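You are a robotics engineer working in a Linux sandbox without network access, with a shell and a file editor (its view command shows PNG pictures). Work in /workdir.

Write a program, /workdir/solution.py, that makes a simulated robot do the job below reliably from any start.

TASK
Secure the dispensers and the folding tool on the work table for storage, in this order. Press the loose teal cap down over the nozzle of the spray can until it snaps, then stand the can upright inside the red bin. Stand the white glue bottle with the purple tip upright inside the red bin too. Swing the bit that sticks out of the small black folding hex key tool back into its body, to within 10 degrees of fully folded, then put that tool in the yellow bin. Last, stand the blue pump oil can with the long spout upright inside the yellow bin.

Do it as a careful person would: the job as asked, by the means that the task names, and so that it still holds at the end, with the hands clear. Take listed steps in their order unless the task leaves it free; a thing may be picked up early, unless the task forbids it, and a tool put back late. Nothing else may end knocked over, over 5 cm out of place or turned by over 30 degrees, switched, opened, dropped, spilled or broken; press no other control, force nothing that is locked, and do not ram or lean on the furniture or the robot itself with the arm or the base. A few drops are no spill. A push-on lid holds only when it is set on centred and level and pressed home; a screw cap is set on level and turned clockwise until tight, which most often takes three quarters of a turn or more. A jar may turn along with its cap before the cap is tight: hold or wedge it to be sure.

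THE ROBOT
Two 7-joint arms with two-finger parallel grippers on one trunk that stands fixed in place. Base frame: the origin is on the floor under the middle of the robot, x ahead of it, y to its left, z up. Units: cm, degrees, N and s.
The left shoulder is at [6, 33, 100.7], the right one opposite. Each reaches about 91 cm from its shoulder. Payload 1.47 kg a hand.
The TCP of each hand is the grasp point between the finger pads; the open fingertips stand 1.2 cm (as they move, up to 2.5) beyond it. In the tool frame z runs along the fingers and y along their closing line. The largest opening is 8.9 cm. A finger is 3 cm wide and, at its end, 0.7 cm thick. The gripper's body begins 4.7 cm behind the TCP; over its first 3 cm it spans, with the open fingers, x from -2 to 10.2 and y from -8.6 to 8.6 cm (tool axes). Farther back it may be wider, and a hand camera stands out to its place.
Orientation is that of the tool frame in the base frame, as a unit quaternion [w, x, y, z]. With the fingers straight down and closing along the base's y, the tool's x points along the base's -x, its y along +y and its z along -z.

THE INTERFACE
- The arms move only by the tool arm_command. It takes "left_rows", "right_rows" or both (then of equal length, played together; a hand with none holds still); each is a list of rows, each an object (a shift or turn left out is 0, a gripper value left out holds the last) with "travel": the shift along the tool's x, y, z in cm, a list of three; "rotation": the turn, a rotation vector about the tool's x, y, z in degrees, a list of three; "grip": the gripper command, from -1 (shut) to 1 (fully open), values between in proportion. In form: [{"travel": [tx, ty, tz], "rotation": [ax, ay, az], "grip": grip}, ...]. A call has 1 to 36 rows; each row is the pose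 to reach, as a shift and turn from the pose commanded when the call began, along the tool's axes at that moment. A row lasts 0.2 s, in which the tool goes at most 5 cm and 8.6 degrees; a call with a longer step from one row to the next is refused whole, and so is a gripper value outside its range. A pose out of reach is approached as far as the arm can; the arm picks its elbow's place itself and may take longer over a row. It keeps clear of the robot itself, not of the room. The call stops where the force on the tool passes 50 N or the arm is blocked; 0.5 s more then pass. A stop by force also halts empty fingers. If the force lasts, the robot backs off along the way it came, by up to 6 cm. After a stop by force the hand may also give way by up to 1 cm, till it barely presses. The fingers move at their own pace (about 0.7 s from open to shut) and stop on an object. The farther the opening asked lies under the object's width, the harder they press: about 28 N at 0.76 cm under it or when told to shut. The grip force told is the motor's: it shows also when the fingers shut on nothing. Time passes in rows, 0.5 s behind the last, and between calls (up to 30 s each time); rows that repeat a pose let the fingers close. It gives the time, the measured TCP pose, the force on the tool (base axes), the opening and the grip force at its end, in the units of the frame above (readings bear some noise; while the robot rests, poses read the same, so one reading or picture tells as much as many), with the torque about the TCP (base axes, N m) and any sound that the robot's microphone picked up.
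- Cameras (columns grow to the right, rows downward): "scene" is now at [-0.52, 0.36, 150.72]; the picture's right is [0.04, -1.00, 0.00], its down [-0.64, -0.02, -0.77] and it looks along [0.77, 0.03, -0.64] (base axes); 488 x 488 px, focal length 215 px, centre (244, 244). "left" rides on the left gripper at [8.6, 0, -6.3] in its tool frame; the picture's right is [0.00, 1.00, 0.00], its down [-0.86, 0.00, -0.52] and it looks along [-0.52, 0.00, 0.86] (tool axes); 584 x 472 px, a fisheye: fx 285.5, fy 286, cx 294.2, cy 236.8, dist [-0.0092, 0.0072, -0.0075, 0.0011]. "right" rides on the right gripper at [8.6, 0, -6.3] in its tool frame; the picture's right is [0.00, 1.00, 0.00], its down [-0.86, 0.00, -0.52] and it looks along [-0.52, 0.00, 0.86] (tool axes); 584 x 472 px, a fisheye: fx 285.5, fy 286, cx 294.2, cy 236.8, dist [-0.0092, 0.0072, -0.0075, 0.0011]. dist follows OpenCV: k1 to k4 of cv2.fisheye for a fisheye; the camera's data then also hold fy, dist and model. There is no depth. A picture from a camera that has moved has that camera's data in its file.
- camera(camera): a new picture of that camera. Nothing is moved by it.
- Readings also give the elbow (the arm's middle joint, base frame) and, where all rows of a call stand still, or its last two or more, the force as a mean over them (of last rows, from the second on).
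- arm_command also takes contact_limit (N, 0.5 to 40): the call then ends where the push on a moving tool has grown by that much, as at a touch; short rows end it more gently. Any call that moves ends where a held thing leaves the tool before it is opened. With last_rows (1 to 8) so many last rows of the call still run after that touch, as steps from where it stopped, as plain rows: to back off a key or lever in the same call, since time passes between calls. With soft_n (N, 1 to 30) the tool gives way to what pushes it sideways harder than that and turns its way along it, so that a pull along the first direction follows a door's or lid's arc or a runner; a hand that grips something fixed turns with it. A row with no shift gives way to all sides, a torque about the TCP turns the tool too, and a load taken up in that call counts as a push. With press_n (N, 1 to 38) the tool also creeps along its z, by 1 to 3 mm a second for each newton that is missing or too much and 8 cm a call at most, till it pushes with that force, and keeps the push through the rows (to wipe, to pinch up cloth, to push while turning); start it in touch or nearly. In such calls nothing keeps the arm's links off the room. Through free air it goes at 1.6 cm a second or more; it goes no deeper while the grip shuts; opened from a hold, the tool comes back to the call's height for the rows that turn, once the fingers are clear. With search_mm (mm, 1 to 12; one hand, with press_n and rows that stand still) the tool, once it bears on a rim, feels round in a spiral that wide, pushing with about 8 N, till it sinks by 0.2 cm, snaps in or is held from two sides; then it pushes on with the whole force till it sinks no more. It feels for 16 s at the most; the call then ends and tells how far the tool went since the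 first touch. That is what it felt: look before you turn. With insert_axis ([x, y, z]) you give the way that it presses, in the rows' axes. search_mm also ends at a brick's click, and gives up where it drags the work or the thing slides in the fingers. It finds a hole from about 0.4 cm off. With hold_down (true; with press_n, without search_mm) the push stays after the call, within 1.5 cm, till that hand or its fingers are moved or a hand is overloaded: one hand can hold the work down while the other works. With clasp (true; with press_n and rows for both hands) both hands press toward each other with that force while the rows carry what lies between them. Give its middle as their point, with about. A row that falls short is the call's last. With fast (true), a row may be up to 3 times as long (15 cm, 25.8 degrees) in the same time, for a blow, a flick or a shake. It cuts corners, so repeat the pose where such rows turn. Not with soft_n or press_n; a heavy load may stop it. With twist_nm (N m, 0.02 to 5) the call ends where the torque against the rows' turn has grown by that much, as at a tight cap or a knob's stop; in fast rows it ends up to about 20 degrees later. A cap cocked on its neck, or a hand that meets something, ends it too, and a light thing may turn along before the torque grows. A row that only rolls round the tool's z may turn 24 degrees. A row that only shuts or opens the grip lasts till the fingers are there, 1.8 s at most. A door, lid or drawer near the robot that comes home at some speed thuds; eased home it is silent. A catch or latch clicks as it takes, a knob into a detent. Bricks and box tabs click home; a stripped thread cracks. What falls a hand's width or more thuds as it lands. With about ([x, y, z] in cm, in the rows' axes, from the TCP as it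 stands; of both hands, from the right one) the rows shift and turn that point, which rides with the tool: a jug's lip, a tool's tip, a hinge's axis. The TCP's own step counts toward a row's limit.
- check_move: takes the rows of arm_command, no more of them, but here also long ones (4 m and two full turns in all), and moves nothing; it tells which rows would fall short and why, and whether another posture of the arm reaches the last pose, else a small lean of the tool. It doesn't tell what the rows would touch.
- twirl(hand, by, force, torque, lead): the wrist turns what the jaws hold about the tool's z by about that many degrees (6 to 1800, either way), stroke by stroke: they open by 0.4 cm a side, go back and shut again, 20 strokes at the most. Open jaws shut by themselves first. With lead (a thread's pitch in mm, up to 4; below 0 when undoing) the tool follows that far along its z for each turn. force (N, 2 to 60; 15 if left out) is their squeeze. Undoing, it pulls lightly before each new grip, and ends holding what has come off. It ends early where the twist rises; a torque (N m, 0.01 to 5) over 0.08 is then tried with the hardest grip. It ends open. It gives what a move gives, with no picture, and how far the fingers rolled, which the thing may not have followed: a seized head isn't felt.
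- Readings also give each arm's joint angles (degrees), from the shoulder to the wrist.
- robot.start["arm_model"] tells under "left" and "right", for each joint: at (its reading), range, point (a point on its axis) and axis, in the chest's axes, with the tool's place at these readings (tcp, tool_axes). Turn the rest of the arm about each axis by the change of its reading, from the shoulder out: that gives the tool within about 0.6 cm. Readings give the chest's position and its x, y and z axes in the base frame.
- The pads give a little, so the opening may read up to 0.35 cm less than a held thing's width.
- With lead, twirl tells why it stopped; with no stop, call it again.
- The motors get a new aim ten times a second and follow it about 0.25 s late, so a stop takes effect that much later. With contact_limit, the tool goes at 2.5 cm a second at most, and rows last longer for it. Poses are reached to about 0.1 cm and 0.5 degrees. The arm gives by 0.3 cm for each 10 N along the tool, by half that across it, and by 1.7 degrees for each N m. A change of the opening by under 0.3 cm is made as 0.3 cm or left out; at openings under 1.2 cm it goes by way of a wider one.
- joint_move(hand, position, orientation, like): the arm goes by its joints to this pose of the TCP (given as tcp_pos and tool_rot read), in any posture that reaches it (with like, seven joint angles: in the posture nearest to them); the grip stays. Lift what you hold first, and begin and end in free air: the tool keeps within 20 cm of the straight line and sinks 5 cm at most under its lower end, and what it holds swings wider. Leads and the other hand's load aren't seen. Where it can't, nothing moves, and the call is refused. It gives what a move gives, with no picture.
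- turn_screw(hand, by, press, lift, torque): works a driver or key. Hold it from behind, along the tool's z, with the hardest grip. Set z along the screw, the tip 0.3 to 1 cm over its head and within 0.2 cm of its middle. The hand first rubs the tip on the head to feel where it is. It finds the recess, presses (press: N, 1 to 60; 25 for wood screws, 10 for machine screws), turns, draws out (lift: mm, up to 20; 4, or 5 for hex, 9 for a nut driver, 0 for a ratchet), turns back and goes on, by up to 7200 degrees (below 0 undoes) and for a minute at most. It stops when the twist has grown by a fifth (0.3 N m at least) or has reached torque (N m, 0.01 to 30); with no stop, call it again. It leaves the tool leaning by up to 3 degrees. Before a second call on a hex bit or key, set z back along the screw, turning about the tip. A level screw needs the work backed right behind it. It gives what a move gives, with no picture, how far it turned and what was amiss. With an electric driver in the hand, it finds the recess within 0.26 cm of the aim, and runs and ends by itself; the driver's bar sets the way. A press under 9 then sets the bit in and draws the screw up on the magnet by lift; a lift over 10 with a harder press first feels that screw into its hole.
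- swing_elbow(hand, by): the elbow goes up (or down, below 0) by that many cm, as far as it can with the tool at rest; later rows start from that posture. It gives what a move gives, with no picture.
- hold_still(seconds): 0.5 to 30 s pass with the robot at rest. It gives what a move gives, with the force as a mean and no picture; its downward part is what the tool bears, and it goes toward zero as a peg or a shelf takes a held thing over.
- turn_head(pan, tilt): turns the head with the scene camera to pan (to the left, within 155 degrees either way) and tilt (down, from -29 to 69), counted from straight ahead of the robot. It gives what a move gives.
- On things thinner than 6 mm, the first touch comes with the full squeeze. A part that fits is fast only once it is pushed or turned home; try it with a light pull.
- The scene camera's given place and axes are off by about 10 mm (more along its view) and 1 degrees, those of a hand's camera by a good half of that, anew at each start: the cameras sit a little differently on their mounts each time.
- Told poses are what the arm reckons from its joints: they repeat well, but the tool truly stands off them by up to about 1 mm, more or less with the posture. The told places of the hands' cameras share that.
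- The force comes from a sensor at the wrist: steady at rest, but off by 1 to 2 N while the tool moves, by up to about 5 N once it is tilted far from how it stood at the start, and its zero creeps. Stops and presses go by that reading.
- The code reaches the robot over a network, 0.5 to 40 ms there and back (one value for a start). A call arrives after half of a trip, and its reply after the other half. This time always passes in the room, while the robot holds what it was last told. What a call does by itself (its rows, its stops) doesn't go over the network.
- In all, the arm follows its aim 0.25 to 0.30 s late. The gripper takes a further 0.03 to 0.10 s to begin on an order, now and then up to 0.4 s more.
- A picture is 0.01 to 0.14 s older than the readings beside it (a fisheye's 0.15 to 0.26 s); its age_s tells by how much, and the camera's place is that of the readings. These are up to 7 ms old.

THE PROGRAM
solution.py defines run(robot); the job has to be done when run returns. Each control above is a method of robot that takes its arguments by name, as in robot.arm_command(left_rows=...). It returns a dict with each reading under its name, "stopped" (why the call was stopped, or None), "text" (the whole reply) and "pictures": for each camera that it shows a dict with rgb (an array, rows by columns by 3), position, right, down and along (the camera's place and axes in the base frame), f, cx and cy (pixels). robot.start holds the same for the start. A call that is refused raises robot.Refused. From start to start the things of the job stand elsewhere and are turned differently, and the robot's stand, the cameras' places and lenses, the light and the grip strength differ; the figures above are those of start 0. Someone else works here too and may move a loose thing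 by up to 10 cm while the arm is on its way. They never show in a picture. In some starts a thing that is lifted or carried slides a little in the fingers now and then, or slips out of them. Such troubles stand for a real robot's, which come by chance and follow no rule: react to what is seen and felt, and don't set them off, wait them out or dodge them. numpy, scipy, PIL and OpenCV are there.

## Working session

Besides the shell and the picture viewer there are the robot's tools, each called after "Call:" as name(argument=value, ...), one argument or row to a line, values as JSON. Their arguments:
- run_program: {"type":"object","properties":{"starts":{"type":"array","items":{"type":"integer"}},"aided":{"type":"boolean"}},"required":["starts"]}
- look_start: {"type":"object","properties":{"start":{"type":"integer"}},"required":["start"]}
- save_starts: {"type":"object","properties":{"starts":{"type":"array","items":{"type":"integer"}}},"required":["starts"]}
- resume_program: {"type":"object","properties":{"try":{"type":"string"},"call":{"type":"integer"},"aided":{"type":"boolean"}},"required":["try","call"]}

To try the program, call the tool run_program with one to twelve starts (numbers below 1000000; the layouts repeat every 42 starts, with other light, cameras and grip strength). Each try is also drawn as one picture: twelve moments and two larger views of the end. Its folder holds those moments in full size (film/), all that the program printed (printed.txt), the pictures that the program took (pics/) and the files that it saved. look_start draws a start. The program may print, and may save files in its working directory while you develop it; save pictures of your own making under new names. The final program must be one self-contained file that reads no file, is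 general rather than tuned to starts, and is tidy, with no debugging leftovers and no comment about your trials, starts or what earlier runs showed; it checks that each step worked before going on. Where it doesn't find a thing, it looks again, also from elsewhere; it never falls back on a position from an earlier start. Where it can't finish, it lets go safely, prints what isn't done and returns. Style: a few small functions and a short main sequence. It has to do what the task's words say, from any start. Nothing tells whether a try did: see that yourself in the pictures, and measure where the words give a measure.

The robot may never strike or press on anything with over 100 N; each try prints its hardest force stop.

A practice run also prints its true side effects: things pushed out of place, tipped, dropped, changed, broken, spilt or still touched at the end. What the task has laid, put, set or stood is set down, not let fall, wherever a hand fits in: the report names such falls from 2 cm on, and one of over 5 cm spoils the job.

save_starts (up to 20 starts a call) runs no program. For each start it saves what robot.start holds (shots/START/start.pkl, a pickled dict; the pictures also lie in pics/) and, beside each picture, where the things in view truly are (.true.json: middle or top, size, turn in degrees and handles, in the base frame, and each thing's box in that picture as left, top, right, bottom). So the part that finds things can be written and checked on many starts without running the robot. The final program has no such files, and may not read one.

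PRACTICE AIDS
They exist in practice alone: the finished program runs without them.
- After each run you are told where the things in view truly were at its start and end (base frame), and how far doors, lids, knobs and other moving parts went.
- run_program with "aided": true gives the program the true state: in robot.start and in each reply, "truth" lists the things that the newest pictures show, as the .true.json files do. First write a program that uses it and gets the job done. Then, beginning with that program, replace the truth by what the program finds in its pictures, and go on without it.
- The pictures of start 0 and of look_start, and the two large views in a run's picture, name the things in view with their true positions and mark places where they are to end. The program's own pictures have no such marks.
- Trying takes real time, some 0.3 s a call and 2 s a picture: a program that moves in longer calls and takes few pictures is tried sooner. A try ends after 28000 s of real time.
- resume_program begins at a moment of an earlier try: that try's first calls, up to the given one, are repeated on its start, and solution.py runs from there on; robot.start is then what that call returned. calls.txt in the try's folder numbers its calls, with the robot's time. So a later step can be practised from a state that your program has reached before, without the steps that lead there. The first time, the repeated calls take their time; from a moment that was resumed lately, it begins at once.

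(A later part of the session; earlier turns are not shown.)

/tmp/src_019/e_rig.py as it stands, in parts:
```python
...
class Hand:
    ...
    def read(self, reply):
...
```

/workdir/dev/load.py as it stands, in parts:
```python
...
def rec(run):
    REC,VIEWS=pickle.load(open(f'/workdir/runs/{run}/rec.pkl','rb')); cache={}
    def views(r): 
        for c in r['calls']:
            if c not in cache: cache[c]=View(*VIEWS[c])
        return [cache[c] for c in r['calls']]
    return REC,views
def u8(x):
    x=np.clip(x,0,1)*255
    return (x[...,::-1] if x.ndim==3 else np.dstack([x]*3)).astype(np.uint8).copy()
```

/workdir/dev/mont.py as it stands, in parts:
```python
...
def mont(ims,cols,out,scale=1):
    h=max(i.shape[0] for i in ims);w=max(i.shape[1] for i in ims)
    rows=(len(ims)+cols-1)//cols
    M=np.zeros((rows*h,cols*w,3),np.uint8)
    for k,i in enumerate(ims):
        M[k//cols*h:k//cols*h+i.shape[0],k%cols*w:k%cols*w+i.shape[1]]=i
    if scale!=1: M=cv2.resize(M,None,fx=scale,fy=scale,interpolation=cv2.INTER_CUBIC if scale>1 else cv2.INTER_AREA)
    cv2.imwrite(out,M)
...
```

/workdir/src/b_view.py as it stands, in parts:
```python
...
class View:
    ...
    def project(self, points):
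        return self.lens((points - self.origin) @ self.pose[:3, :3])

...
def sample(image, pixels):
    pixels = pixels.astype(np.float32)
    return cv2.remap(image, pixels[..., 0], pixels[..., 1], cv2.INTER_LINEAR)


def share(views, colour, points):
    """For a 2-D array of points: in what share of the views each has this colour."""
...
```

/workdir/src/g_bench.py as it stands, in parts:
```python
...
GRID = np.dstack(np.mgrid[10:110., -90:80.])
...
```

```bash
cd /workdir; cat src/g_bench.py src/h_job.py
```

```text
# ---------------------------------------------------------------- the work table

# Poses of the left hand for an overview, from the table's front edge: position, heading and
# tilt. The right hand mirrors them.
OVERVIEW = [((6, 12, 35), -45, 15), ((10, 14, 34), -30, 50), ((14, 28, 34), 45, 10),
            ((8, 44, 35), 35, 42), ((0, 33, 40), 0, 25)]
GRID = np.dstack(np.mgrid[10:110., -90:80.])
SEEN = .55      # the share of its outline that must show for a thing to count as found
SEEN_AGAIN = .35    # and the share that will do where it was expected


class Bench:
    """The two hands and what is known of the table before them."""

    def __init__(self, robot):
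        self.hands = Hand(robot, 'left'), Hand(robot, 'right')
        self.things, self.height, self.area, self.wall, self.free = {}, None, None, None, None

    def other(self, hand):
        return self.hands[hand is self.hands[0]]

    def heard(self, sound):
        return any(sound in hand.heard for hand in self.hands)

    def park(self, hand):
        pose = shift(36, 42 * hand.arm.sign, 112) @ pointing(15 * hand.arm.sign, 5)
        if apart(hand.pose, pose) > 2:
            hand.swing(pose)

    def views_from(self, hand, poses):
        self.park(self.other(hand))
        views = []
        for pose in poses:
            hand.swing(pose)
            views.append(hand.look())
        return views

    def overview(self, hand):
        front, sign = np.clip(self.area[0], 33, 50), hand.arm.sign
        return self.views_from(hand, [shift(front + x, sign * y, self.height + z) @ pointing(sign * heading, tilt)
                                      for (x, y, z), heading, tilt in OVERVIEW])

    def survey(self):
        """Calibrate the cameras, measure the table and get a first idea of where things are."""
        for hand in self.hands:
            hand.glide(shift(z=max(0, 112 - hand.pose[2, 3])) @ hand.pose)
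        first = self.views_from(self.hands[0], [shift(40, y, 112) @ pointing(0, 35) for y in (10, 22, 34)])
        self.measure_top(first, calibrate(first)[1])
        views, points = [], []
        for hand in self.hands:
            own = self.overview(hand)
            hand.mount, seen = calibrate(own)
            views, points = views + own, points + [seen]
        bare = self.measure_top(views, np.vstack(points))
        for name in ('red bin', 'yellow bin', 'oil can', 'glue', 'cap', 'can', 'tool'):
            self.things[name] = recognise(name, views, self.height, self.area, self.taken(name))[0]
        self.free = self.free_spots(bare)

    def measure_top(self, views, points):
        """Find the table's height, its edges and the wall on its right; gives where it is bare."""
        self.height = table_height(points)
        x, y = GRID.transpose(2, 0, 1)
        bare = share(views, 'wood', np.dstack([x, y, 0 * x + self.height])) > .35
        top = cv2.morphologyEx(bare.astype(np.uint8), cv2.MORPH_OPEN, np.ones((7, 7), np.uint8))
        _, labels, sizes, _ = cv2.connectedComponentsWithStats(top)
        top = labels == 1 + np.argmax(sizes[1:, cv2.CC_STAT_AREA])
        front = np.percentile([line[on].min() for line, on in zip(x.T, top.T) if on.any()], 15)
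        right = np.percentile([line[on].min() for line, on in zip(y, top) if on.any()], 20)
        self.area, self.wall = (front, front + 55, right, 70), right - 7
        return bare

    def free_spots(self, bare):
        """Places on the table with no clutter near them."""
        for pose in self.taken(None):
            bare |= np.linalg.norm(GRID - pose[:2, 3], axis=2) < 5
        free = cv2.erode(bare.astype(np.uint8), cv2.getStructuringElement(cv2.MORPH_ELLIPSE, (13, 13)))
        return GRID[::3, ::3][free[::3, ::3] > 0]

    def taken(self, name):
        """The poses of the small things other than this one."""
        return [pose for other, pose in self.things.items() if other != name and 'bin' not in other]

    def without(self, *names):
        return {name: pose for name, pose in self.things.items() if name not in names}

    def spot(self, name, views, radius, least=SEEN):
        """A thing's pose if the views show it on the table within a radius of where it was, else None."""
        was, front = self.things[name], self.area[0] - 3
        x, y, z = max(was[0, 3], front), was[1, 3], was[2, 3]
        area = max(x - radius, front), x + radius, y - radius, y + radius
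        pose, quality = recognise(name, views, z, area, [] if 'bin' in name else self.taken(name), was)
        stayed = apart(pose, was) < 1.8 and 'bin' not in name
        return pose if quality > (SEEN_AGAIN if stayed else least) else None

    def note(self, name, pose):
        """Take down a thing's new pose; what is in a bin goes along with it."""
        motion = pose @ np.linalg.inv(self.things[name])
        if 'bin' in name and angle(pose, self.things[name]) < 90:
            for other in [other for other in self.things if self.inside(other, name)]:
                self.things[other] = upright(other, motion @ self.things[other])
        self.things[name] = pose

    def inside(self, name, container):
        x, y, _ = (np.linalg.inv(self.things[container]) @ self.things[name])[:3, 3]
        return name != container and abs(x) < 10 and abs(y) < 6

    def views_over(self, pose, hand, aside):
        """Two views down on a place, taken so far to either side of it."""
        over, chosen = shift(*pose[:2, 3], self.height + CLEAR) @ turn(z=hand.arm.azimuth(pose)), []
        for side in (aside, -aside):
            poses = np.array([over @ shift(-back, side) @ pointing(0, tilt)
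                              for back in (3, 9, 15, -4, 22) for tilt in (28, 15, 42, 0)])
            poses[:, 1, 3] = np.maximum(poses[:, 1, 3], self.wall + 11)
            chosen.append(poses[np.argmax(np.minimum(hand.arm.solve(poses)[1], 8))])
        return self.views_from(hand, chosen)

    def locate(self, name):
        """Find a thing anew: where it was, from farther apart, then anywhere on the table."""
        hand = self.hands[int(self.things[name][1, 3] < -2)]
        pose = self.spot(name, self.views_over(self.things[name], hand, 6), 15)
        if pose is None:
            pose = self.spot(name, self.views_over(self.things[name], hand, 12), 25)
        if pose is None:
            pose = self.spot(name, self.overview(self.other(hand)) + self.overview(hand), 70, SEEN - .1)
        if pose is None:
            raise Trouble(f'the {name} cannot be found')
        self.note(name, pose)


def upright(name, pose):
    return shift(*pose[:3, 3]) @ turn(z=0 if name in ROUND else yaw_of(pose))


# ---------------------------------------------------------------- picking and placing

class Lost(Trouble):
    """A thing is not where it should be, on the table or in the fingers."""


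def spare_spots(bench, name):
    """Poses on the free table between the arms, where either hand can take a thing over."""
    costs = np.hypot(*(bench.free - [48, 8]).T) / 15
    feet = np.array([[[x, y, bench.height + 1]] for x, y in bench.free])
    best = np.argsort(costs + 9 * (room(feet, bench.without(name), bench.wall) < 3))[:30]
    return options((shift(*bench.free[k], bench.height) @ turn(z=yaw), costs[k])
                   for k in best for yaw in range(0, 360, 30))


def hover_of(name, home):
    return OVER_BIN if home and 'bin' in TARGETS[name] else HOVER


def best_goal(bench, name, hand, grasp, home):
    """The merit and the pose of a hand that puts a thing at its home or on a spare spot, or None."""
    poses, costs = slots(name, bench.things[TARGETS[name]]) if home else spare_spots(bench, name)
    if hand.load:
        costs += np.array([angle(hand.pose, pose @ grasp.pose) for pose in poses]) / 1500
    around = bench.without(name, 'can') if home and name == 'cap' else bench.without(name)
    return choose(hand.arm, (poses, costs), grasp, skin_of(name, grasp, grasp.width + 1), around, bench.wall,
                  hover_of(name, home))


def plan(bench, name, home):
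    """The hand, the grasp and the hand's pose with which a thing can be taken to a goal, or None."""
    plans = []
    for hand, grasp in itertools.product(bench.hands, GRASPS[name]):
        start = choose(hand.arm, stances(name, bench.things[name]), grasp, hand_points(grasp.width + 2),
                       bench.without(name), bench.wall)
        end = start and best_goal(bench, name, hand, grasp, home)
        if end:
            plans.append((start[0] + end[0], hand, grasp, start[1]))
    return max(plans, key=lambda found: found[0])[1:] if plans else None


def withdraw(bench, hand, pose, rise=HOVER):
    """Take a hand straight up from a pose and on to where it is over everything."""
    hover = shift(z=rise) @ pose
    hand.glide(hover, *column(hand.arm, hover, max(bench.height + CLEAR, hover[2, 3])), step=2)


def come_over(bench, hand, name, pose, opening):
    """Bring an empty hand from above to hover over a pose, and see that the thing is still there."""
    hover = shift(z=HOVER) @ pose
    way = column(hand.arm, hover, bench.height + CLEAR)[::-1]
    bench.park(bench.other(hand))
    hand.swing(way[0])
    hand.grip(opening)
    stopped = hand.glide(*way, hover, step=2.5)
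    was, now = bench.things[name], bench.spot(name, [hand.look()], 12)
    if stopped or now is None or apart(was, now) > 1.8 or angle(was, now) > 12:
        withdraw(bench, hand, pose)
        raise Lost(f'the {name} is not where it was seen')


def check_hold(bench, hand, unmoved=False):
    """Make sure that the fingers are on the thing, and if asked that they are where they should be."""
    name, grasp = hand.load
    if abs(hand.opening - grasp.width) > .6:
        hand.rest()
    if hand.opening < .5 or unmoved and abs(hand.opening - grasp.width) > .6:
        bench.things[name][:2, 3] = (hand.pose @ np.linalg.inv(grasp.pose))[:2, 3]
        hand.grip(grasp.width + 1)
        hand.load = None
        withdraw(bench, hand, hand.pose)
        raise Lost(f'the {name} is not in the fingers')


def pick(bench, name, hand, grasp, pose):
    """Grip a thing and see that it comes along."""
    come_over(bench, hand, name, pose, grasp.width + 2)
    if hand.glide(pose, step=1, contact_limit=5):
        withdraw(bench, hand, pose)
        raise Lost(f'something is in the way to the {name}')
    hand.grip(0)
    hand.load = name, grasp
    check_hold(bench, hand, unmoved=True)
    hand.glide(shift(z=3) @ pose, step=1)
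    check_hold(bench, hand, unmoved=True)


def way_to(bench, hand, goal):
    """Poses that take the load to a pose of the hand, no higher than the way there needs."""
    name, grasp = hand.load
    skin = skin_of(name, grasp, grasp.width)
    for top in max(hand.pose[2, 3], goal[2, 3]) + np.arange(.1, 25, 1.5):
        up, down = column(hand.arm, hand.pose, top), column(hand.arm, goal, top)[::-1]
        across = arc(hand.arm, up[-1], down[0])
        if room(place(np.array(path(across, 1.5)), skin), bench.without(name), -200).min() > 2.9:
            break
    return *up, *across, *down, goal


def carry(bench, hand, goal):
    for _ in range(3):
        stopped = apart(hand.pose, goal) > .5 and hand.glide(*way_to(bench, hand, goal), step=2.5)
        check_hold(bench, hand)
        if not stopped:
            return
    raise Trouble(f'the arm is stopped while it carries the {hand.load[0]}')


def set_down(bench, hand, pose, rise, slack):
    """Lower the load till it rests and let go; gives False if it rests more than slack too high."""
    name, grasp = hand.load
    if not hand.glide(shift(z=2) @ pose, step=1, contact_limit=6):
        hand.glide(shift(z=-1.5) @ pose, step=.25, contact_limit=3)
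    check_hold(bench, hand)
    if hand.pose[2, 3] - pose[2, 3] > slack:
        hand.glide(shift(z=rise) @ pose, step=1)
        return False
    bench.things[name] = upright(name, pose @ np.linalg.inv(grasp.pose))
    hand.grip(grasp.width + 1)
    hand.load = None
    withdraw(bench, hand, pose, rise)
    return True


def put_aside(bench, hand):
    """Put the load on a spare spot."""
    name, grasp = hand.load
    for _ in range(4):
        found = best_goal(bench, name, hand, grasp, False)
        if found is None:
            break
        carry(bench, hand, shift(z=HOVER) @ found[1])
        if set_down(bench, hand, found[1], HOVER, slack=6):
            return
        bench.free = bench.free[np.linalg.norm(bench.free - found[1][:2, 3], axis=1) > 8]
    raise Trouble(f'there is no place to put the {name} down')


def target_stays(bench, hand, hover):
    """Look past the load at its target, if need be also from farther back, and take down its place."""
    name, grasp = hand.load
    target, views = TARGETS[name], []
    back = shift(*-10 * np.cross(hover[:3, 1], [0, 0, -1]) + [0, 0, 5]) @ hover
    for pose in hover, back:
        carry(bench, hand, pose)
        views.append(hand.look(place(np.linalg.inv(grasp.pose), BULK[name])))
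        now = bench.spot(target, views, 13)
        if now is not None and apart(bench.things[target], now) < .9:
            return True
    if now is not None:
        bench.note(target, now)
    return False


def put_home(bench, hand):
    """Take the load to its target, following that if it has been moved; gives whether it worked."""
    name, grasp = hand.load
    rise = hover_of(name, True)
    for _ in range(3):
        found = best_goal(bench, name, hand, grasp, True)
        if found and target_stays(bench, hand, hover := shift(z=rise) @ found[1]):
            carry(bench, hand, hover)
            return set_down(bench, hand, found[1], rise, slack=3)
    return False


def make_room(bench, name):
    """Move the nearest small thing that is not stowed yet out of the way."""
    loose = [other for other in bench.without(name) if other in GRASPS
             and not any(bench.inside(other, container) for container in ('red bin', 'yellow bin'))]
    for other in sorted(loose, key=lambda other: apart(bench.things[other], bench.things[name]))[:2]:
        bench.locate(other)
        bench.free = bench.free[np.linalg.norm(bench.free - bench.things[name][:2, 3], axis=1) > 14]
        if found := plan(bench, other, False):
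            pick(bench, other, *found)
            return put_aside(bench, found[0])
    raise Trouble(f'no hand can get at the {name}')


def deliver(bench, name, on_the_way=None):
    """Take a thing to its home, by way of a spare spot where one grasp will not do."""
    for _ in range(8):
        bench.locate(TARGETS[name])
        bench.locate(name)
        direct = plan(bench, name, True)
        found = direct or plan(bench, name, False)
        with contextlib.suppress(Lost):
            if found is None:
                make_room(bench, name)
                continue
            hand = found[0]
            pick(bench, name, *found)
            if direct and (on_the_way is None or on_the_way(bench, hand)) and put_home(bench, hand):
                return
            put_aside(bench, hand)
    raise Trouble(f'the {name} could not be put in its place')


# ---------------------------------------------------------------- the steps of the job

def come_to_cap(bench, grasps, yaws, opening):
    """Hover over the cap on the can; gives the hand and the pose to go down to."""
    choices = options((bench.things['capped can'] @ turn(z=yaw), 0) for yaw in yaws)
    plans = [(*found, hand) for hand, grasp in itertools.product(bench.hands, grasps)
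             if (found := choose(hand.arm, choices, grasp, hand_points(opening),
                                 bench.without('capped can'), bench.wall))]
    if not plans:
        raise Trouble('no hand can get at the cap')
    _, pose, hand = max(plans, key=lambda found: found[0])
    come_over(bench, hand, 'capped can', pose, opening)
    return hand, pose


def press_cap(bench):
    """Press on the cap with shut fingers, and harder if no snap has been heard."""
    hand, pose = come_to_cap(bench, PRESSES, range(0, 360, 15), 0)
    hand.glide(shift(z=2) @ pose)
    hand.glide(shift(z=-3) @ pose, step=.15, contact_limit=18)
    if not bench.heard('snap'):
        hand.glide(shift(z=-3) @ pose, step=.15, contact_limit=20)
    withdraw(bench, hand, pose)


def centre_cap(bench, heading):
    """Line the cap up with the can by closing the fingers lightly on both."""
    yaws = [heading + side + yaw for side in (0, 180) for yaw in range(-30, 31, 15)]
    hand, pose = come_to_cap(bench, GRASPS['capped can'], yaws, 8.8)
    if not hand.glide(pose, step=1, contact_limit=5):
        hand.grip(6)
        hand.grip(8.8)
    withdraw(bench, hand, pose)


def cap_can(bench):
    deliver(bench, 'cap')
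    del bench.things['cap']
    bench.things['capped can'] = bench.things.pop('can')
    for attempt in range(5):
        with contextlib.suppress(Lost):
            bench.locate('capped can')
            if attempt:
                centre_cap(bench, 90 * attempt + 45)
            press_cap(bench)
            if bench.heard('snap'):
                return
    raise Trouble('the cap does not snap')


def fingertip(ahead, up, rise):
    """The pushing hand in the tool's frame, its tips at this place from the hinge."""
    return shift(*HINGE) @ shift(ahead, 0, up) @ turn(y=rise - 90) @ turn(z=180) @ shift(z=-finger_reach(0))


# The fingertips come over the bit, push it down and round, and end under the body.
SWEEP = np.array([fingertip(*tip) for tip in (
    (14, .4, 25), (8, 3.4, 25), (3.2, 3.4, 25), (3.2, 0, 25), (2.9, -1.3, 27), (2.3, -2.3, 30), (1.2, -3, 35),
    (0, -3.2, 40), (-1.8, -3.1, 50), (-3.6, -2.7, 60))])
FOLDED = 1.95   # how far the fingertips rise from there to a bit that is all the way in
BIT_SEEN = .25
RETURN = np.array([fingertip(-3.6, -7.7, 60), fingertip(10, -10, 40), SWEEP[0]])


def folding_pose(bench, holder):
    """Where in the air both hands are at ease with the tool."""
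    sign, grasp = holder.arm.sign, holder.load[1]
    poses = np.array([shift(x, 0, bench.height + 42) @ pointing(sign * heading, tilt) @ turn(z=roll)
                      for x in (45, 52) for heading in range(-130, -49, 20)
                      for tilt in range(30, 91, 15) for roll in range(0, 360, 30)])
    frames, margins = poses @ np.linalg.inv(grasp.pose), [holder.arm.solve(poses)[1]]
    for pose in (*SWEEP[[0, 2, -1]], *RETURN[:2]):
        lowest = place(frames @ pose, hand_parts(0).reshape(-1, 3))[..., 2].min(1)
        margins += [bench.other(holder).arm.solve(frames @ pose)[1], 2 * (lowest - bench.height - 22)]
    return frames[np.argmax(np.min(margins, 0))]


def sweep(pusher, frame):
    """Swing the bit round and press it and its neighbours in; gives whether it went in all the way."""
    if pusher.glide(*frame @ SWEEP[1:], step=.7, contact_limit=8):
        reached = np.argmin([apart(pusher.pose, pose) for pose in frame @ SWEEP])
        pusher.glide(*frame @ SWEEP[max(reached - 1, 0)::-1], step=1)
        return False
    depths = []
    for side in (0, -.45, .45):
        below = frame @ shift(y=side) @ SWEEP[-1]
        pusher.glide(below)
        pusher.glide(frame @ shift(y=side, z=3) @ SWEEP[-1], step=.2, contact_limit=4)
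        depths.append(apart(below, pusher.pose))
        pusher.glide(below, step=1)
    pusher.depths = depths
    pusher.glide(*frame @ RETURN)
    return abs(depths[0] - FOLDED) < .45


def fold(bench, holder):
    """Fold the bit in with the other hand's shut fingertips; gives whether it is felt and seen to be in."""
    pusher, frame = bench.other(holder), folding_pose(bench, holder)
    withdraw(bench, holder, holder.pose)
    check_hold(bench, holder)
    lifted = holder.pose
    holder.swing(frame @ holder.load[1].pose)
    check_hold(bench, holder)
    pusher.grip(0)
    pusher.swing(frame @ SWEEP[0])
    before = bit_sign([pusher.look()], frame)
    folded = sweep(pusher, frame) and bit_sign([pusher.look()], frame) < max(BIT_SEEN, before / 2)
    pusher.grip(9)
    bench.park(pusher)
    holder.rest()
    check_hold(bench, holder)
    holder.swing(lifted)
    check_hold(bench, holder)
    return folded


def stow(bench, name, on_the_way=None):
    deliver(bench, name, on_the_way)
    bench.locate(name)
    if not bench.inside(name, TARGETS[name]):
        raise Trouble(f'the {name} is not in the {TARGETS[name]}')


def clear_hands(bench):
    """Set down whatever is still held, and take the hands away."""
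    for hand in bench.hands:
        with contextlib.suppress(Trouble, hand.robot.Refused):
            if hand.load:
                put_aside(bench, hand)
            bench.park(hand)


def run(robot):
    bench = Bench(robot)
    steps = [('finding the things', Bench.survey),
             ('capping the spray can', cap_can),
             ('standing the can in the red bin', lambda bench: stow(bench, 'capped can')),
             ('standing the glue in the red bin', lambda bench: stow(bench, 'glue')),
             ('folding the tool and putting it in the yellow bin', lambda bench: stow(bench, 'tool', fold)),
             ('standing the oil can in the yellow bin', lambda bench: stow(bench, 'oil can'))]
    for done, (_, step) in enumerate(steps):
        try:
            step(bench)
        except (Trouble, robot.Refused) as trouble:
            print(f'Stopped: {trouble}. Not done:', '; '.join(what for what, _ in steps[done:]))
            break
    clear_hands(bench)
```

```bash
cd /workdir; cat dev/log.py; cat dev/dg.py; cat dev/ed.py; cat dev/build.sh; cat dev/t_plan.py; cat dev/load.py; ls runs | tail -30; cat dev/show.py dev/t_rec.py
```

```text
# development logging, wrapped round the program's functions
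import pickle,time,traceback
np.set_printoptions(precision=2,suppress=True,linewidth=150)
LOG=open('log.txt','w'); TRUTH={}; KEYS={}; REC=[]; NOW=[0]; CALLS=[0]
def lg(*a):
    print(f'[{CALLS[0]} {NOW[0]:.0f}s]',*a,file=LOG,flush=True)
def tname(t):
    n=t['name']
    if n=='parts bin': return 'yellow bin' if t['centre'][1]>20 else 'red bin'
    return {'lid':'cap','contact cleaner can':'can','glue bottle':'glue','oil can':'oil can','folding hex key tool':'tool'}.get(n)
def tpose(n):
    t=TRUTH.get('can' if n=='capped can' else n)
    if not t: return None
    P=shift(*t['centre'][:2],t['foot_top_z'][0])@turn(z=t['yaw'])
    return P@{'oil can':shift(2.9),'tool':turn(z=90),'red bin':turn(z=-90),'yellow bin':turn(z=-90)}.get(n,np.eye(4))
class Spy:
    def __init__(s,r): s.r=r; s.start=r.start; s.Refused=r.Refused; s.note(r.start,'start')
    def note(s,o,k):
        NOW[0]=o.get('time_s',NOW[0])
        for t in o.get('truth') or []:
            if t['name'].startswith('fold-out'): TRUTH['bit']=t
            if 'now' in t and 'key' in t['name']: KEYS[t['name']]=t['now']
            if 'centre' in t and 'size' in t and tname(t): TRUTH[tname(t)]=t
        st=o.get('stopped'); hd=o['text'].partition('heard:')[2].strip()
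        if st and 'changed by as much' not in st or hd: lg('  !!',k,st and st[:60],hd.split('\n')[0])
        for w in ('short','out of reach'):
            if w in o['text']: lg('  !! text',[l for l in o['text'].split('\n') if w in l][0][:200]); break
    def __getattr__(s,k):
        def f(**kw):
            try: o=getattr(s.r,k)(**kw)
            except s.r.Refused as e: CALLS[0]+=1; lg('  !! refused',k,str(e)[:300]); raise
            CALLS[0]+=1; s.note(o,k); return o
        return f
_View=View.__init__
def _vi(s,picture,mount,opening,load=None):
    _View(s,picture,mount,opening,load); s.args=(picture,np.array(mount),opening,load); s.call=CALLS[0]
View.__init__=_vi
_rem=View.remount
def _rm(s,m): _rem(s,m); s.mount=np.array(m)
View.remount=_rm
_rec=recognise
def recognise(name,views,height,area,taken,expected=None):
    p,q=_rec(name,views,height,area,taken,expected); T=tpose(name); e=''
    if T is not None: e=f"err {(p-T)[:2,3]}"+('' if name in ROUND else f" {(yaw_of(p)-yaw_of(T)+180)%360-180:.1f}")+f" ttilt {TRUTH['can' if name=='capped can' else name]['tilt']}"
    f='' if name in ROUND else f"face {facing(name,p,views):.2f}/{facing(name,p@turn(z=180),views):.2f} yaw {yaw_of(p):.0f} tilt {np.degrees(np.arccos(min(1,p[2,2]))):.0f}"
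    lg(f'  see {name} n{len(views)} q {q:.2f} {p[:3,3]}',f,'' if expected is None else f'moved {apart(p,expected):.1f}',e)
    REC.append(dict(name=name,calls=[v.call for v in views],height=height,area=area,taken=taken,expected=expected,true=T,truth=dict(TRUTH),pose=p,q=q))
    for v in views: VIEWS[v.call]=(v.args[0],v.mount,*v.args[2:])
    return p,q
VIEWS={}
def wrap(name,fmt=None):
    f=globals()[name]
    def g(*a,**k):
        t=time.process_time()
        try: r=f(*a,**k)
        except Exception as e:
            lg(name,'raised',repr(e)); raise
        lg(name,fmt(r,*a) if fmt else '',f'({time.process_time()-t:.0f}s)'); return r
    globals()[name]=g
def hs(h): return f"{h.side[0]} {h.pose[:3,3]} w {h.opening} F {h.force} q {np.round(h.reply[h.side+'_joint angles']).astype(int)}"
def gi(n,g): return [k for k,x in enumerate(GRASPS[n]) if x.pose is g.pose]
wrap('plan',lambda r,b,n,home:f"{n} home={home} "+(f"{r[0].side} grasp {gi(n,r[1])} gap {room(place(r[2],hand_points(r[1].width+2))[None],b.without(n),b.wall)[0]:.1f}" if r else 'NONE'))
wrap('pick',lambda r,b,n,h,*a:hs(h)); wrap('carry',lambda r,b,h,*a:hs(h)); wrap('set_down',lambda r,b,h,*a:f'{r} {hs(h)}')
wrap('press_cap',lambda r,b:str(b.heard('snap'))); wrap('fold',lambda r,b,*a:f"{r} bit {TRUTH.get('bit',{}).get('now')} keys {list(KEYS.values())} depth {np.array(sum((getattr(h,'depths',[]) for h in b.hands),[]))}"); wrap('make_room'); wrap('put_home',lambda r,*a:str(r)); wrap('put_aside')
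_ch=check_hold
def check_hold(b,h,**k):
    n,g=h.load; T=tpose(n)
    lg('  hold',n,h.side[0],'w',h.opening,'F',h.force,'z',round(h.pose[2,3]-g.pose[2,3]-b.height,2))
    return _ch(b,h,**k)
_bs=bit_sign
def bit_sign(views,pose):
    r=_bs(views,pose)
    if pose[2,3]>85:
        lg('bit in air',round(r,2)); REC.append(dict(name='air',calls=[v.call for v in views],pose=pose,true=None,truth=dict(TRUTH),q=r))
        for v in views: VIEWS[v.call]=(v.args[0],v.mount,*v.args[2:])
    return r
_sv=Bench.survey
def _s(b):
    _sv(b); lg('height',round(b.height,2),'area',np.array(b.area),'free',len(b.free),[h.mount for h in b.hands])
Bench.survey=_s
_run=run
def run(robot):
    t=time.time()
    try: _run(Spy(robot))
    except Exception: traceback.print_exc(file=LOG); LOG.flush(); raise
    finally:
        lg('real',round(time.time()-t)); pickle.dump((REC,VIEWS),open('rec.pkl','wb'))
# digest of a run's logs: only what is unusual
import sys,re,glob
for d in sorted(sum((glob.glob(f'/workdir/runs/{a}*') for a in sys.argv[1:]),[])):
    print('==',d.split('/')[-1]); plans=[]
    for l in open(d+'/log.txt'):
        l=re.sub(r'\s+',' ',l.rstrip()).replace('[ ','[')
        if ' see ' in l:
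            q=float(re.search(r' q ([\d.]+)',l)[1]); e=re.search(r'err \[([^\]]*)\] ?(-?[\d.]+)?',l); m=re.search(r'moved ([\d.]+)',l)
            bad=q<(.65 if 'bin' in l else .45) or m and float(m[1])>.9
            if e: bad=bad or max(abs(float(x)) for x in e[1].split())>.7 or e[2] and abs((float(e[2])+90)%180-90 if 'glue' in l else float(e[2]))>8
            if bad: print(re.sub(r' tilt 0| ttilt 0','',l))
        elif ' plan ' in l: plans.append(re.sub(r'.*plan |home=| \(\d+s\)|grasp |gap ','',l).replace('True ','').replace('False','>').replace('left ','l').replace('right ','r'))
        elif ' hold ' in l: last=re.sub(r'.*hold (.*) ([lr]) w ([\d.]+) .* z (.*)',r'\1 w\3 z\4',l)
        elif 'set_down True' in l: plans.append('='+last.split(' w')[1])
        elif ' pick l ' in l or ' pick r ' in l: plans.append('^'+last.split(' w')[1].split()[0])
        elif ' pick l' in l or ' pick r ' in l or ' carry l' in l or ' carry r ' in l or 'set_down True' in l or 'put_home True' in l or 'press_cap True' in l or l.endswith(' snap') or re.search(r'put_aside \(',l): pass
        elif ' height ' in l: print(l.split('[array')[0])
        else: print(l[:200])
    print('  ','; '.join(plans))
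import sys
def sub(f,a,b):
    f='/workdir/src/'+f; s=open(f).read(); assert s.count(a)==1,(f,s.count(a),a); open(f,'w').write(s.replace(a,b))
def between(f,a,z,b):
    f='/workdir/src/'+f; s=open(f).read(); i=s.index(a); j=s.index(z,i+1) if z else len(s); open(f,'w').write(s[:i]+b+s[j:])
#!/bin/bash
# build.sh dev|final
cd /workdir; cat src/*.py > solution.py
[ "$1" = dev ] && { echo; echo; cat dev/log.py; } >> solution.py
python -m pyflakes solution.py 2>/dev/null; python -m py_compile solution.py && wc -l solution.py
exec(open('/workdir/dev/alltruth.py').read())
class R: start=pickle.load(open('shots/1/start.pkl','rb'))
for s in map(int,sys.argv[1:]):
    T=layout(s); t0=time.time()
    if 'cap' not in T or 'red bin' not in T: print(s,'incomplete'); continue
    b=Bench(R); b.things=T; b.height=71.5; b.wall=T['cap'][1,3]-98; edge=T['cap'][0,3]-5; line=f'{s}:'
    b.free=np.array([(x,y) for x in np.arange(edge+6.5,edge+20,3) for y in range(-30,30,3)])
    for name in ('cap','capped can','glue','tool','oil can'):
        for leg in range(3):
            n=name; p=plan(b,n,True); direct=p is not None
            p=p or plan(b,n,False)
            if p is None and name=='cap':
                n='can'; b.free=b.free[np.linalg.norm(b.free-T[name][:2,3],axis=1)>14]; p=plan(b,n,False)
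            if p is None: line+=f' {name[:6]} FAIL'; break
            h,g,pose=p; end=best_goal(b,n,h,g,direct)[1]; new=end@np.linalg.inv(g.pose)
            ga=room(place(pose,hand_points(g.width+2))[None],b.without(n),b.wall)[0]; gb=room(place(end,skin_of(n,g,g.width+1))[None],b.without(n,'can'),b.wall)[0]
            off=(yaw_of(np.linalg.inv(T[n])@pose@np.linalg.inv(g.pose)) if n in('tool','oil can') else 0)
            line+=f" {n[:6]}{'' if direct else '>'}[{h.side[0]}{[k for k,x in enumerate(GRASPS[n]) if x is g][0]} {ga:.1f} {gb:.1f}"+(f' off{off:.0f}' if abs(off)>1 else '')+']'
            T[n]=upright(n,new)
            if direct: break
        if name=='cap': del T['cap']; T['capped can']=T.pop('can')
    print(line,f'{time.time()-t0:.0f}s',flush=True)
exec(open('/workdir/dev/x.py').read())
from mont import mont
def survey(s):
    S,AT=pickle.load(open(f'/workdir/runs/009_start{s}/S.pkl','rb')); T=truthpose(AT)
    V=[]
    for h in ('left','right'):
        vs=[View(x,np.zeros(6),8.9) for x in S if x['hand']==h]
        calibrate(vs); V+=vs
    return V,T
def rectify(v,P,xr,zr,res=.05):
    x,z=np.meshgrid(np.arange(*xr,res),np.arange(*zr,res)[::-1])
    pts=place(P,np.dstack([x,0*x,z]))
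    im=(sample(v.rgb,v.project(pts))[...,::-1]*255).astype(np.uint8).copy()
    for k in range(int(xr[0]),int(xr[1])+1):
        if k%2==0: cv2.line(im,(int((k-xr[0])/res),0),(int((k-xr[0])/res),6 if k else 20),(255,255,255))
    for k in range(int(zr[0]),int(zr[1])+1):
        if k%2==0: cv2.line(im,(0,int((zr[1]-k)/res)),(6 if k else 20,int((zr[1]-k)/res)),(255,255,255))
    return im
def rec(run):
    REC,VIEWS=pickle.load(open(f'/workdir/runs/{run}/rec.pkl','rb')); cache={}
    def views(r): 
        for c in r['calls']:
            if c not in cache: cache[c]=View(*VIEWS[c])
        return [cache[c] for c in r['calls']]
    return REC,views
def u8(x):
    x=np.clip(x,0,1)*255
    return (x[...,::-1] if x.ndim==3 else np.dstack([x]*3)).astype(np.uint8).copy()
012_start1
013_start24
014_start9
015_start1
016_start1
016_start29
017_start1
017_start9
018_start1
018_start2
018_start27
018_start9
019_start1
019_start10
019_start11
019_start2
019_start3
019_start4
019_start5
019_start6
019_start7
019_start8
020_start1
020_start2
020_start4
020_start7
021_start1
021_start2
021_start4
021_start7
# show.py scale  run:index-or-call ...   : crops with the true (green) and the found (magenta) outline
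exec(open('/workdir/dev/load.py').read())
ims=[]
for a in sys.argv[1:]:
    run,call=a.split(':'); REC,views=rec(run)
    for r in [r for r in REC if r['calls'][-1]==int(call)]:
        for v in views(r)[:2]:
            T=r['true'] if r['true'] is not None else r['pose']; n=r['name']; zc={'tool':1,'cap':2}.get(n,8); c=v.project(place(T,[[0,0,zc]]))[0]
            h=int(285/np.linalg.norm(v.origin-place(T,[[0,0,zc]])[0])*(20 if 'bin' in n else 13 if n=='oil can' else 9)); k=400/(2*h)
            M=np.array([[k,0,200-k*c[0]],[0,k,200-k*c[1]]])
            im=cv2.warpAffine(u8(v.rgb*(.6+.4*v.seen[...,None])*1.3),M,(400,400),flags=cv2.INTER_CUBIC)
            mk=cv2.warpAffine(u8(v.masks[OUTLINES[n][0][0]]*.6+.2*v.seen),M,(400,400))
            for P,col in ((T,(0,255,0)),(r['pose'],(255,0,255))):
              for _,pts in OUTLINES[n]:
                for p in v.project(place(P,contour(v,P,pts)))[::2]:
                    for i in (im,mk): cv2.circle(i,tuple(int(a) for a in M@[*p,1]),1,col,-1)
            ims+=[im,mk]
mont(ims[:12],4,'/tmp/m.png')
# re-run the recorded recognise calls with the present sources
exec(open('/workdir/dev/load.py').read())
names=sys.argv[1].split(',') if sys.argv[1]!='all' else None
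for run in sys.argv[2:]:
    REC,views=rec(run); out={}
    for r in REC:
        n=r['name']
        if names and n not in names or r['true'] is None: continue
        p,q=recognise(n,views(r),r['height'],r['area'],r['taken'],r['expected']); T=r['true']
        e=np.hypot(*(p-T)[:2,3]); a=0 if n in ROUND else (yaw_of(p)-yaw_of(T)+180)%360-180
        out.setdefault(n,[]).append(f"n{len(r['calls'])} {e:.1f}"+(f'/{a:.0f}' if n not in ROUND else '')+f' q{q:.2f}'+(' <<<' if e>.8 or abs(a)>8 or q<.4 else ''))
    for n,o in out.items(): print(run,n,' | '.join(o))
```

```bash
cd /workdir; ls runs/021_start1 runs/021_start1/pics | head -60; cat runs/021_start1/printed.txt | head -80; ls shots/0; cat shots/0/*.true.json | head -120 2>/dev/null || ls shots/0/pics
```

```text
runs/021_start1:
calls.txt
film
film.png
log.txt
pics
printed.txt
rec.pkl
solution.py

runs/021_start1/pics:
000_left.json
000_left.png
000_right.json
000_right.png
000_scene.json
000_scene.png
008_left.json
008_left.png
011_left.json
011_left.png
014_left.json
014_left.png
018_left.json
018_left.png
021_left.json
021_left.png
025_left.json
025_left.png
028_left.json
028_left.png
032_left.json
032_left.png
037_right.json
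037_right.png
040_right.json
040_right.png
044_right.json
044_right.png
047_right.json
047_right.png
051_right.json
051_right.png
056_left.json
056_left.png
060_left.json
060_left.png
063_left.json
063_left.png
066_left.json
066_left.png
072_left.json
072_left.png
080_left.json
080_left.png
089_left.json
089_left.png
092_left.json
092_left.png
098_left.json
Stopped: the oil can cannot be found. Not done: standing the oil can in the yellow bin
pics
start.pklcat: 'shots/0/*.true.json': No such file or directory
```

View /workdir/runs/021_start1/film.png

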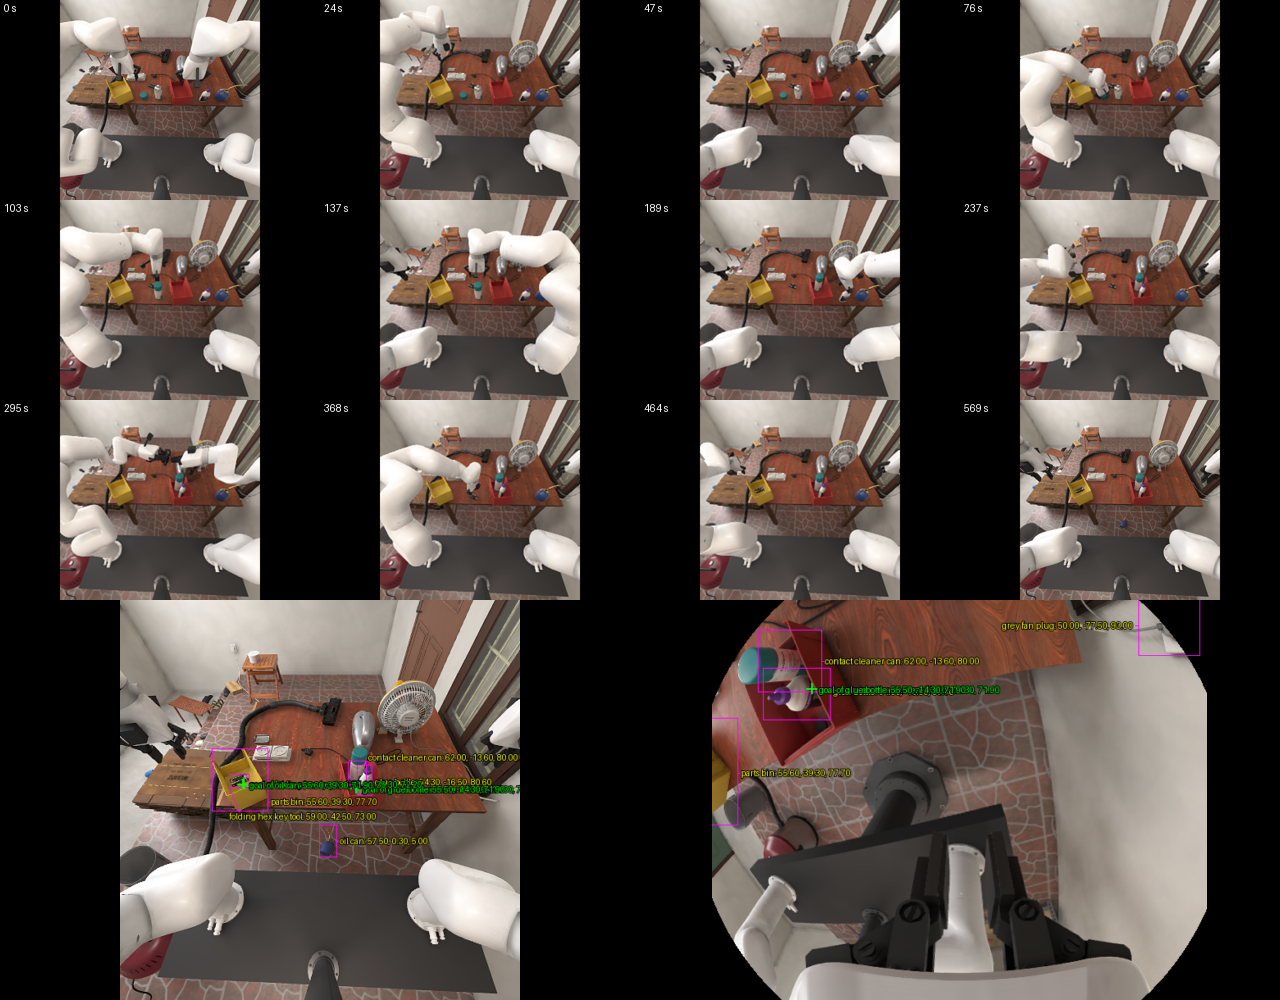

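```bash
cd /workdir; cat dev/alltruth.py; cat dev/x.py; ls shots/0/pics; python - <<'E'
import json
for t in json.load(open('/workdir/shots/0/pics/000_scene.true.json')) if True else []: print(str(t)[:330])
E
grep -h -B2 -A3 '!!' runs/021_start2/log.txt | cut -c1-200 | head -60
```

```text
# full layouts from saved starts, filled in from run reports where things were hidden
exec(open('/workdir/dev/x.py').read())
import json,re,os
def layout(s):
    AT=[]
    for f in glob.glob(f'/workdir/shots/{s}/pics/*.true.json'): AT+=json.load(open(f))['things']
    for f in glob.glob(f'/workdir/runs/009_start{s}/S.pkl'): AT+=pickle.load(open(f,'rb'))[1]
    T=truthpose(AT)
    if 'red bin' not in T:
        for t in AT:
            if t['name']=='parts bin' and 'top' in t and t['top'][1]<20: T['red bin']=shift(*t['top'][:2],71.5)@turn(z=t['yaw']-90)
    for k in T: T[k][2,3]=71.5
    return T
# experiment harness: loads the source pieces
import glob,pickle,sys,time
for _f in sorted(glob.glob('/workdir/src/*.py')): exec(compile(open(_f).read(),_f,'exec'))
np.set_printoptions(precision=2,suppress=True,linewidth=150)
sys.path.insert(0,'/workdir/dev')
def truthpose(AT):
    T={}
    for t in AT:
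        if 'centre' not in t or 'yaw' not in t: continue
        c=t['centre']; P=shift(c[0],c[1],t['foot_top_z'][0])@turn(z=t['yaw']); n=t['name']
        if n=='parts bin': T['yellow bin' if c[1]>20 else 'red bin']=P@turn(z=-90)
        if n=='lid': T['cap']=P
        if n=='contact cleaner can': T['can']=P
        if n=='glue bottle': T['glue']=P
        if n=='oil can': T['oil can']=P@shift(2.9)
        if n=='folding hex key tool': T['tool']=P@turn(z=90)
    return T
def say(h,tag=''):
    r=h.reply; print(tag,h.side,h.pose[:3,3],'F',h.force,'w',h.opening,'gf',r[h.side+'_grip_force'],'q',np.round(r[h.side+'_joint angles']),r['stopped'],[l for l in r['text'].split('\n') if 'ound' in l or 'lick' in l])
def at(p,R):
    return shift(*p)@R
def boot(robot):
    L,R=Hand(robot,'left'),Hand(robot,'right'); AT=list(robot.start.get('truth',[]))
    for h,sg in ((L,1),(R,-1)):
        h.glide(shift(z=max(0,112-h.pose[2,3]))@h.pose)
        h.swing(shift(45,sg*33,112)@pointing(0,15))
        h.rest(); AT+=robot.camera(camera=h.side).get('truth',[])+h.reply.get('truth',[])
    h.rest(); AT+=h.reply.get('truth',[])
    return L,R,truthpose(AT)
def tell(h,*names):
    h.look(); h.rest()
    for t in h.reply.get('truth',[]):
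        if any(n in t['name'] for n in names): print('   T',t['name'],t.get('centre'),t.get('yaw'),t.get('tilt'),t.get('foot_top_z'),{k:v for k,v in t.items() if k not in('name','centre','yaw','tilt','foot_top_z','box','size','handles')})
def say(h,tag=''):
    r=h.reply; print(tag,h.side[0],h.pose[:3,3],'F',h.force,'w',h.opening,'gf',r[h.side+'_grip_force'],(r['stopped'] or '')[:60].replace('stopped in ',''),[l for l in r['text'].split('\n') if 'heard' in l] or '')
000_left.json
000_left.png
000_left.true.json
000_right.json
000_right.png
000_right.true.json
000_scene.json
000_scene.png
000_scene.true.json
time_s
things
[73 97s]   hold can r w 6.55 F [ 0.2  0.3 -3.1] z 6.47
[73 97s] carry r [ 60.89 -17.98  90.19] w 6.55 F [ 0.2  0.3 -3.1] q [ 30  23 -17  98   8  60 -79] (0s)
[74 98s]   !! arm_command stopped in row 3 (right hand): the held thing left the tool; 
[74 98s]   hold can r w 1.57 F [0.7 0.3 3.3] z 5.0
[77 103s] set_down True r [ 61.06 -18.06  98.56] w 7.59 F [-0.4  0.2 -0.1] q [ 28  20 -16  89   5  72 -78] (0s)
[77 103s] put_aside  (0s)
--
[98 130s]   hold cap l w 5.96 F [-0.1  0.4  0. ] z 2.98
[98 130s] pick l [56.91 23.09 77.65] w 5.96 F [-0.1  0.4  0. ] q [ 30  33  -4 112 -54  57 136] (0s)
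[99 135s]   !! arm_command stopped in row 22 (left hand): the held thing left the tool; thud
[99 135s]   hold cap l w 0.0 F [-0.3  0.6 -0.5] z 19.65
[100 136s]   !! hold_still None thud
[102 139s] carry raised Lost('the cap is not in the fingers')
[102 139s] put_home raised Lost('the cap is not in the fingers')
[109 147s]   see can n2 q 0.90 [ 61.48 -17.95  71.47]  moved 0.0 err [ 0.08 -0.05] ttilt 0
```

```bash
cd /workdir; cat dev/mont.py; cat > dev/t_map.py <<'E'
exec(open('/workdir/dev/load.py').read())
ims=[]
for run in sys.argv[1:]:
    REC,views=rec(run); r=REC[0]; V=views(r); h=r['height']; t=time.time()
    x,y=GRID.transpose(2,0,1)
    zs=np.arange(1,30,1.5)
    solid=np.array([share(V,'wood',np.dstack([x,y,0*x+h+z]))<.2 for z in zs])
    tops=np.cumprod(solid,0).sum(0)*1.5
    print(run,r['area'],time.time()-t)
    col=0;w=1e-3
    for v in V:
        px=v.project(np.dstack([x,y,0*x+h])); s=sample(v.seen,px)[...,None]/np.linalg.norm(np.dstack([x,y])-v.origin[:2],axis=2,keepdims=True).clip(8)**4*1e6
        col=col+sample(v.rgb,px)*s; w=w+s
    a=u8(col/w*1.3); b=cv2.applyColorMap((tops/30*255).astype(np.uint8),cv2.COLORMAP_JET)
    for i in (a,b):
        i=cv2.resize(i[::-1,::-1][15:90],None,fx=3.5,fy=3.5,interpolation=cv2.INTER_NEAREST); ims.append(i)
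mont(ims,2,'/tmp/m.png')
E
python dev/t_map.py 019_start1 019_start2 019_start5 019_start8
```

```text
import sys,cv2,numpy as np
def mont(ims,cols,out,scale=1):
    h=max(i.shape[0] for i in ims);w=max(i.shape[1] for i in ims)
    rows=(len(ims)+cols-1)//cols
    M=np.zeros((rows*h,cols*w,3),np.uint8)
    for k,i in enumerate(ims):
        M[k//cols*h:k//cols*h+i.shape[0],k%cols*w:k%cols*w+i.shape[1]]=i
    if scale!=1: M=cv2.resize(M,None,fx=scale,fy=scale,interpolation=cv2.INTER_CUBIC if scale>1 else cv2.INTER_AREA)
    cv2.imwrite(out,M)
if __name__=='__main__':
    out=sys.argv[1];cols=int(sys.argv[2]);sc=float(sys.argv[3])
    mont([cv2.imread(f) for f in sys.argv[4:]],cols,out,sc)
019_start1 (np.float64(46.0), np.float64(101.0), np.float64(-74.0), 70) 0.19365930557250977
019_start2 (np.float64(50.0), np.float64(105.0), np.float64(-68.0), 70) 0.1858353614807129
019_start5 (np.float64(50.0), np.float64(105.0), np.float64(-66.0), 70) 0.17246222496032715
019_start8 (np.float64(55.0), np.float64(110.0), np.float64(-67.0), 70) 0.18576788902282715
```

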